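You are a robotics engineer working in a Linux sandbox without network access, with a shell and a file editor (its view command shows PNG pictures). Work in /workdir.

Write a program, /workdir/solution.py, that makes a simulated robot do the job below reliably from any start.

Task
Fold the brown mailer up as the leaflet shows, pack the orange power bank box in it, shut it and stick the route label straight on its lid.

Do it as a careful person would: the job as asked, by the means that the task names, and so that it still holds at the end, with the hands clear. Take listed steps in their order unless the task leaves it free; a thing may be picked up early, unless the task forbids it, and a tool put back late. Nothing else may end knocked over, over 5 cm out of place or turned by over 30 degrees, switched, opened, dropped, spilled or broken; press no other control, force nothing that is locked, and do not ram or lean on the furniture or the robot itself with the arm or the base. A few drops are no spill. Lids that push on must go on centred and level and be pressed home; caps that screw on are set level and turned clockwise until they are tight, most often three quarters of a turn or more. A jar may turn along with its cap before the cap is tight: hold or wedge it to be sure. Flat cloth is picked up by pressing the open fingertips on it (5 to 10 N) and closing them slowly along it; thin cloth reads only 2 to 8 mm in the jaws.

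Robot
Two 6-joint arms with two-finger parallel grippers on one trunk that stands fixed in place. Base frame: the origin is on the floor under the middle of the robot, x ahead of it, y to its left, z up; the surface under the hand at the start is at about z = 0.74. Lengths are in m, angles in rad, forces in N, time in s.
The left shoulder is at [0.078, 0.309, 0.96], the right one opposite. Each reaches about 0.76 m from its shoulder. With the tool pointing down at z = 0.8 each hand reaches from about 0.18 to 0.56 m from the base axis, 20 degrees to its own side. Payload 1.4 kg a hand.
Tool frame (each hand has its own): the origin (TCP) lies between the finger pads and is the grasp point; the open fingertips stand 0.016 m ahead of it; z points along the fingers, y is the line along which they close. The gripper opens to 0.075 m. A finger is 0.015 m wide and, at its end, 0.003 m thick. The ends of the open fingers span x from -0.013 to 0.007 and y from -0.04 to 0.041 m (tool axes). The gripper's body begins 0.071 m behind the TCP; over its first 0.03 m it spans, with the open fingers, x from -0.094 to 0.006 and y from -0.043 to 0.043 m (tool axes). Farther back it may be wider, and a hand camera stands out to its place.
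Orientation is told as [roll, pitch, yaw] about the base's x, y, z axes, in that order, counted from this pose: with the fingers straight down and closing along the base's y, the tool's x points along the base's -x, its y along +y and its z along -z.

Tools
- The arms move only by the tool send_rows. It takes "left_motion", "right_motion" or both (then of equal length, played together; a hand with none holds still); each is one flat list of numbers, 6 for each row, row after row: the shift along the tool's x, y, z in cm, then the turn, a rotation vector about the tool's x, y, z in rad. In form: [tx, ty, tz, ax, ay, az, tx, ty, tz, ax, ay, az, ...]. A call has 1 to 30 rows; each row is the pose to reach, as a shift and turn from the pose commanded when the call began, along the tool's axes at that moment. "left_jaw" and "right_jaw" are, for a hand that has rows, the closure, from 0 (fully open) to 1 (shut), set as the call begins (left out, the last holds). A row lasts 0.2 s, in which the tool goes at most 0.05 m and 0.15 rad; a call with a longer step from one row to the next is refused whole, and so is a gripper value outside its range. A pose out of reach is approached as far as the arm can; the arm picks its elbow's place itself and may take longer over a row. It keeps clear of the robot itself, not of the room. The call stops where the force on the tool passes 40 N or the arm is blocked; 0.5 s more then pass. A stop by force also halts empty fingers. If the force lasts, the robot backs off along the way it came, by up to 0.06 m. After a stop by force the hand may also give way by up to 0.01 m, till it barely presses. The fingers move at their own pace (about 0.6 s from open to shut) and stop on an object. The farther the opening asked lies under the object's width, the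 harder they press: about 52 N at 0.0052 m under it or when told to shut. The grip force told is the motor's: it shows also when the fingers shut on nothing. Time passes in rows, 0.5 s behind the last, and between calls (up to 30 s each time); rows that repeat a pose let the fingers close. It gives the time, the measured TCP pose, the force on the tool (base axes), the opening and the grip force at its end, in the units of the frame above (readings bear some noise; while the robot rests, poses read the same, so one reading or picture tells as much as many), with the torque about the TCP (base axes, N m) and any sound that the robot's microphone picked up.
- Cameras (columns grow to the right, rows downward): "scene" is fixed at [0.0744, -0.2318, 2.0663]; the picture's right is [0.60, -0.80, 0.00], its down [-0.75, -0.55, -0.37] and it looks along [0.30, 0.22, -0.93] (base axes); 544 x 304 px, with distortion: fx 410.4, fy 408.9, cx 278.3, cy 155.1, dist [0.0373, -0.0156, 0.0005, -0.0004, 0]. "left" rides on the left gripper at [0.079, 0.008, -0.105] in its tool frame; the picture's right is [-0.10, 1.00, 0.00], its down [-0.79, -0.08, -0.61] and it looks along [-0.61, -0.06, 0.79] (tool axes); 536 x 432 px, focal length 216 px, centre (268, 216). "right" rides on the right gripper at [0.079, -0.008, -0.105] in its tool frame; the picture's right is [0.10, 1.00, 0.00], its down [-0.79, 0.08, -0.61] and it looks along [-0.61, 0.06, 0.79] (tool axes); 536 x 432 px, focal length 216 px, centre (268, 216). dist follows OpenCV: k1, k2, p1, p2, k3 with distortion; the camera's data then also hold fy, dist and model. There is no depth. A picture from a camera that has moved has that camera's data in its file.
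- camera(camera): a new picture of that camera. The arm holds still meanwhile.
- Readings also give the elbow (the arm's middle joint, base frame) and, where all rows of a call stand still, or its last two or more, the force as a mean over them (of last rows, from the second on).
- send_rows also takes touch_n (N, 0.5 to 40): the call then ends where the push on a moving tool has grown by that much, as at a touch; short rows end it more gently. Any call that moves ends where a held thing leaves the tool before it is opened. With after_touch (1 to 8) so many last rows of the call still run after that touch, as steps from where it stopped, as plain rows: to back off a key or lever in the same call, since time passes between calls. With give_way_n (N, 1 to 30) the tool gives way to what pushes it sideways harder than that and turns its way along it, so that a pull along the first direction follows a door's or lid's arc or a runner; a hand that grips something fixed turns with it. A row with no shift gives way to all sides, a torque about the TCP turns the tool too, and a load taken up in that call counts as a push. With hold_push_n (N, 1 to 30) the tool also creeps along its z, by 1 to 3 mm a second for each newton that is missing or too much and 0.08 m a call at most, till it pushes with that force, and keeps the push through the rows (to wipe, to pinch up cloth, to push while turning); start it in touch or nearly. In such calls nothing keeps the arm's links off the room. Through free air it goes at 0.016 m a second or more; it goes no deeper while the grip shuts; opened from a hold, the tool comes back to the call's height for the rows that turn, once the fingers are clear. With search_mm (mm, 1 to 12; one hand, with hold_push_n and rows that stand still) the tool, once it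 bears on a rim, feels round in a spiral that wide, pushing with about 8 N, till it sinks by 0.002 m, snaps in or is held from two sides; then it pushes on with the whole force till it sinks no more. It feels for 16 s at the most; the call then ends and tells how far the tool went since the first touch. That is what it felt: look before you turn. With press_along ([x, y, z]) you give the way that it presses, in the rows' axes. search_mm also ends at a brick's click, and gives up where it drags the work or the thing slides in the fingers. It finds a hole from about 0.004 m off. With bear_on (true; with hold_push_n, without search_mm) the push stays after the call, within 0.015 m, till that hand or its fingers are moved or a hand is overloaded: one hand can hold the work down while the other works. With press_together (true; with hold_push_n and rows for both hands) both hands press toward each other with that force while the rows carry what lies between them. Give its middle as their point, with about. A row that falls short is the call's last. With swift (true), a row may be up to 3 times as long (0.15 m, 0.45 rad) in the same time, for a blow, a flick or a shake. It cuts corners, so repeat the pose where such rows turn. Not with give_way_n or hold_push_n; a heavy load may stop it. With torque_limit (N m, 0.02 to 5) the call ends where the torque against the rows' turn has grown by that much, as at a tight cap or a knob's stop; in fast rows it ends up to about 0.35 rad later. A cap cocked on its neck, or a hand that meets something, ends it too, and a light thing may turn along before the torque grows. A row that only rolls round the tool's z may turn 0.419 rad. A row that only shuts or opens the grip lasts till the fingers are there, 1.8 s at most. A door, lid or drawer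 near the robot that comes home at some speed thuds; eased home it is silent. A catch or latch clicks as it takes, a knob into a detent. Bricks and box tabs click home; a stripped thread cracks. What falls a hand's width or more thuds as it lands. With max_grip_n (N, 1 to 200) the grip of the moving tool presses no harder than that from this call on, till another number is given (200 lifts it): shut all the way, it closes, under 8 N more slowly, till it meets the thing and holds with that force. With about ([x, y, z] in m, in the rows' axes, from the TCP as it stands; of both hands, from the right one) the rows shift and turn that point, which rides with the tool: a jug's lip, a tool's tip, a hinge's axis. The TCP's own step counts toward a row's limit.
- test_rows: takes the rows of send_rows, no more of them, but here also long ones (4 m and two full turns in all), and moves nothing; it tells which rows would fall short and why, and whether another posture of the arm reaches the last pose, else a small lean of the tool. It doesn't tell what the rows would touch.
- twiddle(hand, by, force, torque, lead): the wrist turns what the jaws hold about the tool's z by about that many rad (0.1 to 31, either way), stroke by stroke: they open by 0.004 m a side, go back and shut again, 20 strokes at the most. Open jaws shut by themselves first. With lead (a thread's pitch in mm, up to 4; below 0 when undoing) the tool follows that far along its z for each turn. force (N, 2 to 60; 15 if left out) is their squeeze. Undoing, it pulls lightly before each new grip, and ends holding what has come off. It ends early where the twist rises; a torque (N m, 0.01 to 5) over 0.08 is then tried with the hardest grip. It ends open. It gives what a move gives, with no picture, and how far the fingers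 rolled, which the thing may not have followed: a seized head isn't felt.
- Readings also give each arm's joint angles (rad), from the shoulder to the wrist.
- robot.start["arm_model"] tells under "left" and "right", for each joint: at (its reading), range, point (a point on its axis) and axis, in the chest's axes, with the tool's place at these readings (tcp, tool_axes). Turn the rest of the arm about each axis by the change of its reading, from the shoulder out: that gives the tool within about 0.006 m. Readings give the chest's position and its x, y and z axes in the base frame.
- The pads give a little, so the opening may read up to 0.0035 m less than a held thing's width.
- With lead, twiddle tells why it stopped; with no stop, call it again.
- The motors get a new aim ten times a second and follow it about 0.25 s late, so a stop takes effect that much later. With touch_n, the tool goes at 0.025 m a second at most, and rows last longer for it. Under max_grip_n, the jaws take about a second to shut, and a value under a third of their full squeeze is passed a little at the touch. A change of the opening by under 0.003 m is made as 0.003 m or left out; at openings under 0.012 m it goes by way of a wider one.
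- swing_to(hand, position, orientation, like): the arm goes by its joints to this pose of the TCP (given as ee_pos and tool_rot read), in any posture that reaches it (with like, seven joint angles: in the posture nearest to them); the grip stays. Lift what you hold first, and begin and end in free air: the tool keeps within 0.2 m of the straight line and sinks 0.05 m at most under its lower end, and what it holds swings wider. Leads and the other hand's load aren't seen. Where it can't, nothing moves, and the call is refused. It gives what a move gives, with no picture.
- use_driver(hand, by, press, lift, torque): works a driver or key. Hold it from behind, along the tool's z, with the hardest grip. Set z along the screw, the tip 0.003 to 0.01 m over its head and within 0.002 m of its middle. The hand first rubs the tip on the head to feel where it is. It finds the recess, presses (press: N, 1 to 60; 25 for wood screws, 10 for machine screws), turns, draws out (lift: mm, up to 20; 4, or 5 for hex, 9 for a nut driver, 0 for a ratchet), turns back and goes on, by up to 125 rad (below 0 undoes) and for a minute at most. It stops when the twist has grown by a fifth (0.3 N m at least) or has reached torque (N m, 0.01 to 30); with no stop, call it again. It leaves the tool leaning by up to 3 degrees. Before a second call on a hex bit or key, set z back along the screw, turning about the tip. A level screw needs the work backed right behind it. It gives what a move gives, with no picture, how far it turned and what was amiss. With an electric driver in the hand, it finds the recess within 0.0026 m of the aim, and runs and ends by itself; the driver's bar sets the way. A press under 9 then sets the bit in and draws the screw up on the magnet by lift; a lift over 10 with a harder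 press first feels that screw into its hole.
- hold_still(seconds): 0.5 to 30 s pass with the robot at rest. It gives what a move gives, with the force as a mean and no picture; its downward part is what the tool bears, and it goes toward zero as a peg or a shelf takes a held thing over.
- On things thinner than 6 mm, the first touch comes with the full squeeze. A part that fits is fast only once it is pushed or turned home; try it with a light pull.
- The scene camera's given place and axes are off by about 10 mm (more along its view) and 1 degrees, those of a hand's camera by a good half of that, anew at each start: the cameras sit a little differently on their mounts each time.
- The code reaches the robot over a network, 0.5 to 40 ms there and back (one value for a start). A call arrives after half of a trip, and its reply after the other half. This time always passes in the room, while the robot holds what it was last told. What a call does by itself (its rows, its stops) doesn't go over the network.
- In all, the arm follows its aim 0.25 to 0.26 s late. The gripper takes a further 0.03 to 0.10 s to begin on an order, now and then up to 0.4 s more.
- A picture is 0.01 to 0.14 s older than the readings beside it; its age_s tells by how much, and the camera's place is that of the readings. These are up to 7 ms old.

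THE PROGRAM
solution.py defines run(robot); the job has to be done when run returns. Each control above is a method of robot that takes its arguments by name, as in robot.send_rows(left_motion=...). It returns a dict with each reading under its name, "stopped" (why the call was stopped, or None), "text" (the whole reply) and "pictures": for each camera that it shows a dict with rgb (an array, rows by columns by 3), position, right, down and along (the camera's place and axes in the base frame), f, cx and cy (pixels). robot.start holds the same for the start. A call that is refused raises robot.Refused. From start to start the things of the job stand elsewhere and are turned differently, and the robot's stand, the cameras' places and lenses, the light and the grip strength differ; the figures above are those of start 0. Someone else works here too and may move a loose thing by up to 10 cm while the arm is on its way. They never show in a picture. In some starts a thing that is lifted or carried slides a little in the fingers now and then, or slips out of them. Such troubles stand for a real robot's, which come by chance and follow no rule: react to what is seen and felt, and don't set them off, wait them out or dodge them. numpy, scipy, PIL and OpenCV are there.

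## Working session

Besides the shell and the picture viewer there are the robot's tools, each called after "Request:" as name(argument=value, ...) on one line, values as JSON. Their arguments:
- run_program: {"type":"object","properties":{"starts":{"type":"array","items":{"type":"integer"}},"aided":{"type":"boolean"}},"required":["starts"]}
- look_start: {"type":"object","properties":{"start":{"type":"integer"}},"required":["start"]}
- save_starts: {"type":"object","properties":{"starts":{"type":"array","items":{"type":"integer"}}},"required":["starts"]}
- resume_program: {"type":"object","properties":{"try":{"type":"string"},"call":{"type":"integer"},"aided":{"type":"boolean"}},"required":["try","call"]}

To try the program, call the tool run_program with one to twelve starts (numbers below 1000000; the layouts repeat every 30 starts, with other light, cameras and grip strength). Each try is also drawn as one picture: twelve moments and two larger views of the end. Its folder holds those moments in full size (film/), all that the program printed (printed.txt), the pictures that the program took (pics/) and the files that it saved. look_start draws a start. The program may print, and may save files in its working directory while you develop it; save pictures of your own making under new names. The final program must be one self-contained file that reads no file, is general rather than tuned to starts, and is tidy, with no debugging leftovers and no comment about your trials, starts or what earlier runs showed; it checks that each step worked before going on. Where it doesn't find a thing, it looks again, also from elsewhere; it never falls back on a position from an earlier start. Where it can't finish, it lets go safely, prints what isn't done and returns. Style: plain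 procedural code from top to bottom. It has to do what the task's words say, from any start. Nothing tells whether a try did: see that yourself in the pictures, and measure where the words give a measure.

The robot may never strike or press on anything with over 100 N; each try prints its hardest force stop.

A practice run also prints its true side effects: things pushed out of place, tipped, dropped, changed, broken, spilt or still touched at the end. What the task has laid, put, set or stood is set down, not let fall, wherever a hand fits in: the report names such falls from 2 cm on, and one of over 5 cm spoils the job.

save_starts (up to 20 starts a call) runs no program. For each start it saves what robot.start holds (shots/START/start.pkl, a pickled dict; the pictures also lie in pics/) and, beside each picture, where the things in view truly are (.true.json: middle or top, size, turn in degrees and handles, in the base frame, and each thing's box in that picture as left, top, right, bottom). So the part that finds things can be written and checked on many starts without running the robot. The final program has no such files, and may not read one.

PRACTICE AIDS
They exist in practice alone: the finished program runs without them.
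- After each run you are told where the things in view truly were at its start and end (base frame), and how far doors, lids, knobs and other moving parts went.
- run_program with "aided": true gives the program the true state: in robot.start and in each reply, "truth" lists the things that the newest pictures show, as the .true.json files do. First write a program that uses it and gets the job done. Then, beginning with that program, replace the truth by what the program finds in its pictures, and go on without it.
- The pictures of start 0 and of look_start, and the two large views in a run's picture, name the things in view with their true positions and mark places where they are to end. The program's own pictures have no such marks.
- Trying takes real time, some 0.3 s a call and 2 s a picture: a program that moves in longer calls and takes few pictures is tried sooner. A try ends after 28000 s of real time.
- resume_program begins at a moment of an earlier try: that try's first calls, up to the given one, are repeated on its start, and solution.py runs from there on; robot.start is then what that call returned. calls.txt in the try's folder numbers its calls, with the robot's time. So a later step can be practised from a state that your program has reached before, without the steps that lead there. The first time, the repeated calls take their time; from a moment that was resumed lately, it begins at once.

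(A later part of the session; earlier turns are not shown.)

```bash
cd /workdir && cat harness.py && cat solution.py
```

```text
"""dev only: logs against the truth, snapshots for resume"""
import pickle,glob,copy,sys,time,os,traceback,io
import core
from core import *
np.set_printoptions(precision=0,suppress=True,linewidth=200)
TN={'front':'front wall','back':'back wall','lid':'lid','tuck':'tuck flap'}
for m,s in (('+','right '),('-','left ')):
    for a,b in (('front ear','front ear'),('back ear','back ear'),('outer','outer wall'),('top','wall top'),('inner','inner wall'),('wing','lid wing')): TN[a+m]=s+b
def short(k): return (''.join(w[0] for w in k.split()) if ' ' in k else k[:2])+(k[-1] if k[-1] in '+-' else '')
def true_mailer(T):
    t=T['brown mailer']; return mailer(on_table(*np.array(t['centre'][:2])*1e3,t['yaw']),{k:T.get('brown mailer '+TN[k],{}).get('now',0.) for k in NAMES[1:]})
def I(a): return '('+','.join('%.0f'%v for v in np.ravel(a))+')'
D=SimpleNamespace(n=0,t=0,truth={},fresh=set(),pics=[],snaps={},last={},box=None,obs=[],moves=[],dry=False,stop=None)
def log(*a):
    with open('log.txt','a') as f: print(*a,file=f)
def where():
    fr=[f for f in traceback.extract_stack() if f.filename.endswith('core.py')]
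    fr=[f for f in fr if f.name not in ('run','do_job','until','attempt','<lambda>') and not f.name.startswith('work_on')]
    return '>'.join(f'{f.name}:{f.lineno}' for f in fr[:1])+''.join('>'+f.name for f in fr[1:] if f.name!='send')
def changes():
    if 'brown mailer' not in D.truth: return ''
    m=true_mailer(D.truth); out=[f'{short(k)}={v:.0f}' for k,v in m.folds.items() if abs(v-D.last.get(k,0))>1.5 and not D.last.update({k:v})]
    if D.box is None: D.box=m.box
    d=inverse(D.box)@m.box
    if np.abs(d[:2,3]).max()>2 or abs(yaw_of(d))>1.5: out.append('box'+I([*d[:2,3],yaw_of(d)])); D.box=m.box
    t=D.truth['brown mailer']
    if t['tilt']>1: out.append('tilt%d'%t['tilt'])
    for k,name in (('orange power bank box','bank'),('route label','label')):
        if k in D.truth:
            t=D.truth[k]; v=np.r_[np.array(t['centre'])*1e3,t['yaw'],t['tilt']]
            if np.abs(v-D.last.get(k,0)).max()>2.5: out.append(name+I(v)); D.last[k]=v
    return ' '.join(out)
class Spy:
    def __init__(s,rb): s.rb=rb; s.start=rb.start; s.Refused=rb.Refused; s.take(rb.start)
    def take(s,r):
        if r.get('truth'): D.fresh={t['name'] for t in r['truth']}
        for t in r.get('truth',[]): D.truth[t['name']]=t
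        D.t=r.get('t',D.t)
    def __getattr__(s,name):
        def f(**k):
            r=getattr(s.rb,name)(**k); D.n+=name!='test_rows'; s.take(r); notes=[l[:120] for l in r.get('text','').split('\n') if re.search('heard|out of reach|stopped',l)]
            hs=[h for h in HANDS if h+'_motion' in k]; tips=[]
            for h in hs:
                arm=S.arm[h]; keep=arm.read; arm.read=np.array(r[h+'_joint angles'])[JOINTS]
                if 'brown mailer' in D.truth: tips.append(h[0]+I(apply(inverse(true_mailer(D.truth).box)@tool_pose(h),TIP))+'e'+I(apply(tool_pose(h),TIP)-apply(forward(h,arm.q),TIP))+'g%.0f/%.0f'%(r[h+'_finger_gap']*1e3,r[h+'_finger_force']))
                D.moves.append(dict(n=D.n,hand=h,aim=arm.aim.copy(),lead=np.copy(arm.lead),read=arm.read,push=arm.push,where=where(),rows=len(k[h+'_motion'])//6,stop=r['stopped'])); L=np.abs(arm.aim+arm.lead-arm.read)
                if L.max()>.1 and tips: tips[-1]+=' L%d:%.0f'%(L.argmax(),L.max()*100)
                arm.read=keep
            c=changes()
            if name!='camera' or c: log(' ',D.n,where(),*tips,c,*notes)
            if name=='camera':
                c=k['camera']; p=dict(r['pictures'][c]); p['rgb']=cv2.imencode('.png',np.asarray(p['rgb']))[1]
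                D.pics.append(dict(n=D.n,camera=c,picture=p,T=S.scene if c=='scene' else tool_pose(c)@S.arm[c].mount,truth=copy.deepcopy(D.truth),fresh=set(D.fresh),where=where()))
            return r
        return f
def state():
    d={k:v for k,v in vars(S).items() if k not in ('robot','last_step','failed_step')}; d['arm']={h:SimpleNamespace(**{k:v for k,v in vars(a).items() if k!='lens'}) for h,a in S.arm.items()}
    return copy.deepcopy(d)
def snap(): D.snaps[D.n]=dict(S=state(),truth=copy.deepcopy(D.truth),t=D.t)
def save(): pickle.dump(D.snaps,open('snaps.pkl','wb')); pickle.dump(D.moves,open('moves.pkl','wb')); pickle.dump(dict(pics=D.pics,obs=D.obs),open('pics.pkl','wb'))
def wrap_fn(name,make): setattr(core,name,make(getattr(core,name)))
def errors():
    if 'brown mailer' not in D.truth: return ''
    t=true_mailer(D.truth); d=inverse(t.box)@S.mailer.box
    return 'err'+I([*d[:2,3],yaw_of(d)])+' '+' '.join(f"{short(k)}{v:.0f}/{S.mailer.folds[k]:.0f}"+('' if 'brown mailer '+TN[k] in D.fresh else '?') for k,v in t.folds.items() if abs(v-S.mailer.folds[k])>3.5 or k=='front' and v<30)
class Stop(Exception): pass
def _attempt(f):
    def g(step,*a):
        if D.stop and D.stop(step.__name__,a): raise Stop()
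        snap(); log('==',D.n,step.__name__,*[I([*x[:2,3],yaw_of(x)]) if np.ndim(x) else x for x in a],'at',I([*S.mailer.box[:2,3],yaw_of(S.mailer.box)]),'t=%.0f cpu=%.0f'%(D.t,time.process_time())); f(step,*a)
    return g
def _observe(f):
    def g(*a,**k):
        n=D.n
        try: f(*a,**k)
        finally: log('  obs',D.n,''.join(p['camera'][0] for p in D.pics if p['n']>n),errors())
    return g
def _track(f):
    def g(views,m,spread):
        r=f(views,m,spread); D.obs.append(dict(n=D.n,count=len(views),box=m.box,folds=m.folds,spread=spread,fit=(r.mailer.box,r.mailer.folds)))
        mf=[misfit(v,r.mailer) for v in views]
        if max(mf)>.02 or r.count<80: log('    fit',r.count,np.round(mf,3).tolist())
        return r
    return g
def _agreed(f):
    def g(p):
        os_=p.options if isinstance(p.options,tuple) else [p.options]
        log('    plan %.0f'%p.room,*[f'{k}={v:.0f}' for o in os_ for k,v in (o if isinstance(o,dict) else {'_':o}).items()]); return f(p)
    return g
def _solve(f):
    def g(s,t,b):
        r=f(s,t,b)
        if len(t)==2 and r>1.1: pickle.dump((s,t,b,S.arm),open('badcal.pkl','wb'))
        if len(t)==2: log('    calibration',len(s),[v is not None for v in t.values()],'misfit %.2f'%r,errors())
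        return r
    return g
def _print(*a): print(D.n,*a); log('!!',D.n,*a)
def install():
    for n,w in (('attempt',_attempt),('observe',_observe),('track_mailer',_track),('agreed',_agreed),('solve_calibration',_solve)): wrap_fn(n,w)
    core.print=_print
def main(robot,res=None,stop=None,job=None):
    install(); D.stop=stop; spy=Spy(robot)
    try:
        if not res: core.run(spy)
        else:
            d=pickle.load(open(glob.glob(f'/workdir/runs/{res[0]}*/snaps.pkl')[0],'rb'))[res[1]]; D.n=res[1]; now=dict(D.truth); D.truth={**d['truth'],**now}
            st=pickle.load(open('/workdir/shots/%d/start.pkl'%(int(glob.glob(f'/workdir/runs/{res[0]}*')[0].split('start')[1])%30),'rb'))
            vars(S).update(d['S']); S.robot=spy; S.last_step=S.failed_step=None
            for h in HANDS: S.arm[h].lens=view_of(st['pictures'][h],h,S.arm[h].mount)
            for a in S.arm.values():
                if res[0]<'077': a.friction=FRICTION
            old={h:S.arm[h].read for h in HANDS}; take_readings(robot.start); log('resumed: joints differ %.0f'%(max(np.abs(old[h]-S.arm[h].read).max() for h in HANDS)*1e3),errors())
            try: (job or core.do_job)(); print('Done.')
            except Failed as e: _print('Not done:',e)
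    except Stop: snap(); log('== stop',D.n,'t=%.0f cpu=%.0f'%(D.t,time.process_time()))
    finally:
        save(); log('end',D.n,'t=%.0f cpu=%.0f'%(D.t,time.process_time()))
        os.system('cp /workdir/core.py .')
import sys; sys.path.insert(0,'/workdir')
import harness, core
def run(robot):
    harness.main(robot,res=('076_start1',314),job=lambda: core.attempt(core.roll_side,'-'))
```

```bash
cd /workdir && wc -l src/*.py && cat src/j_sides.py
```

```text
   207 src/a_geometry.py
   159 src/b_arm.py
   313 src/c_motion.py
   324 src/d_vision.py
    94 src/e_room.py
   154 src/f_calibrate.py
   183 src/g_observe.py
   231 src/h_carry.py
   155 src/i_walls.py
   213 src/j_sides.py
   101 src/k_bank.py
   188 src/l_lid.py
   107 src/m_label.py
    50 src/n_run.py
  2479 total
# ---------------------------------------------------------------- the ears and the side walls
# The mailer lies with its front to the robot. Each hand folds the side nearer to it while the other holds the mailer.

WORKER = {'-': 'left', '+': 'right'}
FRONT_HOLD = dict(along=50, side=1, lean=-30)


def hold_way(m, mark, lifted=False):
    """The hand that holds the mailer while a side is folded; lifted, it lets a fingertip in under that side's flap."""
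    if mark == '-':
        lift = moved(m, pose(32 * Z) @ m.box)
        return front_way(lift, **FRONT_HOLD, angle=76) if lifted else front_way(m, **FRONT_HOLD, press=4)
    tilt = pose(-90 * X) @ pose([0, 0, 0], turn(Y, -9)) @ pose(90 * X)
    return side_way(moved(m, m.box @ tilt), '-', press=1) if lifted else side_way(m, '-', press=4)


def holder_balls(m, mark):
    return balls_at(OTHER[WORKER[mark]], hold_way(m, mark), 6)


def plan_hold(m, mark):
    ways = [shifted(hold_way(m, mark), 50 * Z), hold_way(m, mark), hold_way(m, mark, True)]
    return SimpleNamespace(room=ease(OTHER[WORKER[mark]], ways, 30)[0])


def hold(mark):
    holder = OTHER[WORKER[mark]]
    if S.arm[holder].busy:
        return
    if mark == '-':
        seize(holder, FRONT_HOLD)
        S.mailer = folded(S.mailer, {'front': 90})
    else:
        seize_side(holder, '-')
    move({holder: [hold_way(S.mailer, mark)]}, 40)


def ear_ways(m, name, rise_out, rise, lean, roll_out, roll):
    """A shut fingertip sweeps an ear round, from where it stands to well past square."""
    wall, out, begin = name[:-5], SIGN[name[-1]] * X, min(m.folds[name], 30)
    root = apply(m.poses[wall], CREASE[name] - 12 * OUTWARD[wall])

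    def toward(angle):
        return m.poses[wall][:3, :3] @ (cos(angle) * out + sin(angle) * Z)

    def axes(share):
        height = mix(rise_out, rise, share)
        fingers = tan(lean * share) * OUTWARD[wall] - cos(height) * out - sin(height) * Z
        return m.box[:3, :3] @ pointing(fingers, Z, mix(roll_out, roll, share))

    return [way(root + far * toward(begin) + behind * toward(begin - 90) + up * Z, axes(0))
            for far, behind, up in ((75, 18, 40), (37, 14, 0))] + [
        way(root + 33 * toward(angle) + 6 * toward(angle - 90), axes(np.clip((angle - 30) / 100, 0, 1)),
            push=toward(angle + 90) * angle / 70) for angle in [(begin + 40) / 2, *np.linspace(40, 153, 6)]]


def plan_ear(m, name):
    mark, blocks = name[-1], blocks_of(m, 'lid', 'wing', 'tuck', 'back')
    return search(lambda **k: [ease(WORKER[mark], ear_ways(m, name, **k), 0, blocks, holder_balls(m, mark)) + 5], 14,
                  rise_out=(42, 52, 65), rise=(40, 55, 70), lean=(-10, 0, 40), roll_out=(-110, 0, 110), roll=(-110, 0, 110))


def fold_ear(name):
    mark, hand = name[-1], WORKER[name[-1]]
    hold(mark)
    k = agreed(plan_ear(S.mailer, name))
    ways = approach(hand, lambda m: ear_ways(m, name, **k), 0)
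    move({hand: ways[:5]}, 70)
    drive({hand: ways[5:] + ways[-1:]}, 10)
    wait(8)
    move({hand: [ways[7], ways[6], shifted(ways[5]), shifted(ways[5], 45 * SIGN[mark] * S.mailer.box[:3, 0] + 20 * Z)]}, 70)
    observe({name: (80, 30), 'back': (S.mailer.folds['back'] - 5, 7), 'lid': (S.mailer.folds['lid'], 4)}, 3, [hand])


def nudge_ways(m, rise, lean, roll):
    """A shut fingertip reaches in behind the back wall and stands it upright."""
    R = m.box[:3, :3] @ pointing(cos(rise) * X - sin(rise) * Z - tan(lean) * Y, -Y, roll)
    return [way(apply(crease_frame(m, 'back'), along * Y + 44 * ray(angle) + behind * ray(angle - 90)), R,
                push=-push * m.box[:3, 1]) for along, angle, behind, push in
            ((125, m.folds['back'], 22, 0), (68, m.folds['back'], 18, 0), (68, 92, 5, 3))]


def plan_nudge(m):
    def rooms(**k):
        ways = nudge_ways(m, **k)
        return [ease('left', ways[:2], 0, blocks_of(m)) + 8, ease('left', ways[2:], 0, blocks_of(folded(m, {'back': 92}))) + 8]
    return search(rooms, rise=(8, 20, 50), lean=(-5, 10, 35), roll=(-110, 0, 110))


def nudge_back():
    hold('-')
    ways = reach('left', nudge_ways(S.mailer, **agreed(plan_nudge(S.mailer))), 0)
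    move({'left': ways[1:]}, 50)
    wait(2)
    move({'left': ways[1::-1]}, 60)
    observe({'back': (90, 4), 'lid': (S.mailer.folds['lid'], 4)})


def roll_ways(m, mark, rise, lean_out, lean):
    """A fingertip gets under a side flap and curls it up; then the fingers open and take the outer wall between them."""
    side = -SIGN[mark]

    def at(p, angle, share, gap=0, push=(0, 0, 0)):
        return way(p, across(angle, side, -side * mix(lean_out, lean, share)),
                   TIP + side * (gap / 2 + 1.3) * (gap > 0) * Y, push)

    under = [at(59 * ray(a) + 6.8 * ray(a + b / 2) + 33 * ray(a + b) + 4 * ray(a + b - 90), 36, share, 0, ray(a + b + 90) * a / 60)
             for a, b, share in ((15, 5, 0), (30, 15, 0.1), (45, 25, 0.3), (58, 38, 0.5))]
    astride = [at(height * ray(a) + 3 * ray(a - 90), angle, share, 40, push) for a, height, angle, share, push in (
        (62, 52, 35, 0.6, -X), (80, 48, 48, 0.8, -X), (88, 47, 65, 1, -X - Z), (89, 42, 86, 1, -3 * Z))]
    return placed(crease_frame(m, 'outer' + mark), [at([144, 0, 35], rise, 0), at([138, 0, 4], rise, 0), at([102, 0, 2], 40, 0)]
                  + under + astride)


def fork_way(m, mark, lean, height, gap, press=0):
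    """Astride a side wall, the outer finger against it."""
    side = -SIGN[mark]
    fork = way(2 * X + height * Z, across(90, side, -side * lean), TIP + side * gap / 2 * Y, -press * Z)
    return placed(crease_frame(m, 'outer' + mark), [fork])[0]


def plan_roll(m, mark):
    def rooms(**k):
        ways, around = roll_ways(m, mark, **k), (blocks_of(m, 'lid', 'wing', 'tuck'), holder_balls(m, mark))
        return [ease(WORKER[mark], ways[:7], 0, *around) + 4,
                ease(WORKER[mark], ways[7:] + [fork_way(m, mark, k['lean'], 28, 28)], 30, *around) + 5,
                ease(WORKER[mark], [fork_way(m, mark, k['lean'], 14, 10, 12)], 10) + 8]
    return search(rooms, 5, rise=(40, 40, 65), lean_out=(-20, 0, 35), lean=(28, 35, 40))


def roll_side(mark):
    """Stand the outer wall up and roll the inner wall in over the ears, till its tab clicks into the slot."""
    hand, holder = WORKER[mark], OTHER[WORKER[mark]]
    hold(mark)
    k = agreed(plan_roll(S.mailer, mark))
    ways, lean = reach(hand, roll_ways(S.mailer, mark, **k), 0), k['lean']
    move({hand: ways[1:2]}, 60)
    settle(hand)
    move({holder: [hold_way(S.mailer, mark, True)]}, 50)
    move({hand: ways[2:3]}, 60)
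    move({holder: [shifted(hold_way(S.mailer, mark), 4 * Z), hold_way(S.mailer, mark)]}, 50)
    observe({'outer' + mark: (S.mailer.folds['outer' + mark] + 4, 4), 'inner' + mark: (S.mailer.folds['inner' + mark], 4)}, 4)
    ways, clicks = roll_ways(S.mailer, mark, **k), S.clicks
    move({hand: ways[3:7]}, 60)
    move({hand: ways[7:8]}, 60, {hand: 40}, max_grip_n=200)
    move({hand: ways[8:]}, 50)
    move({hand: [fork_way(S.mailer, mark, lean, 28, 30, 3)]}, 30, {hand: 32})
    drive({hand: [fork_way(S.mailer, mark, lean, 18, 30, 2)] * 2}, 10)
    wait(6)
    move({hand: [fork_way(S.mailer, mark, lean, 18, 10)] * 3}, 30, {hand: 0}, insist=True, max_grip_n=22)
    wait(1)
    for force, press, height in ((6, 6, 14), (6, 12, 8), (12, 17, 8)):
        set_jaws(hand, 0, force)
        move({hand: [fork_way(S.mailer, mark, lean, height, 10, press)]}, 20)
        wait(0.5)
    move({hand: [fork_way(S.mailer, mark, lean, 10, 10)]}, 30)
    let_go(hand, 26, 65)
    S.locked[mark] = S.clicks > clicks
    doubt = 3 if S.locked[mark] else 20
    observe({'outer' + mark: (90, doubt), 'top' + mark: (81, doubt), 'inner' + mark: (98, doubt)}, 3, [] if S.locked[mark] else [hand])


def top_ways(m, mark, rise, lean, side):
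    R = pointing(tan(lean) * Y - SIGN[mark] * cos(rise) * X - sin(rise) * Z, side * X)
    return placed(m.box, [way([SIGN[mark] * 84.5, -8, height], R, push=-press * Z) for height, press in ((90, 0), (61, 0), (62, 12))])


def press_side(mark):
    """Press on top of a side wall whose tab sits in the slot but has not clicked."""
    hand, clicks = WORKER[mark], S.clicks
    k = agreed(search(lambda **k: [ease(hand, top_ways(S.mailer, mark, **k), 30, blocks_of(S.mailer), balls_now(OTHER[hand]))],
                      rise=(70, 90, 100), lean=(-5, 0, 15), side=[1, -1]))
    ways = approach(hand, lambda m: top_ways(m, mark, **k), 30)
    move({hand: ways}, 40)
    wait(1)
    move({hand: ways[1::-1]})
    S.locked[mark] = S.clicks > clicks


def station_for_side(mark):
    m = folded(S.mailer, {'front': 90})
    eared = {'front ear' + mark: 90, 'back ear' + mark: 90}
    planners = [lambda m: plan_hold(m, mark), lambda m: plan_roll(folded(m, eared), mark)]
    planners += [functools.partial(plan_ear, name=name) for name in eared if m.folds[name] < 65]
    if mark == '-':
        planners.append(lambda m: plan_nudge(folded(m, {**eared, 'back': 80})))
    return station(m, np.array([410, 20, -85] if mark == '-' else [410, 120, -92]), planners)


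def carry_by_side(goal):
    hold('+')
    here = np.array([*S.mailer.box[:2, 3], yaw_of(S.mailer.box)])
    there = np.array([*goal[:2, 3], here[2] + wrap(yaw_of(goal) - here[2])])
    carry('left', hold_way(S.mailer, '+'), on_table(*np.linspace(here, there, 5).T), 4)
    observe(shift=6)


def work_on_side(mark):
    folds = S.mailer.folds
    if not S.arm[OTHER[WORKER[mark]]].busy:
        goal = station_for_side(mark)
        if goal is not S.mailer.box:
            return attempt(carry_by_front if mark == '-' else carry_by_side, goal)
    if folds['outer' + mark] > 80 and folds['top' + mark] + folds['inner' + mark] > 165 and S.last_step != press_side:
        return attempt(press_side, mark)
    for name in ('front ear' + mark, 'back ear' + mark):
        if folds[name] < 65:
            return attempt(fold_ear, name)
    if mark == '-' and folds['back'] < 88 and S.last_step != nudge_back:
        return attempt(nudge_back)
    attempt(roll_side, mark)
```

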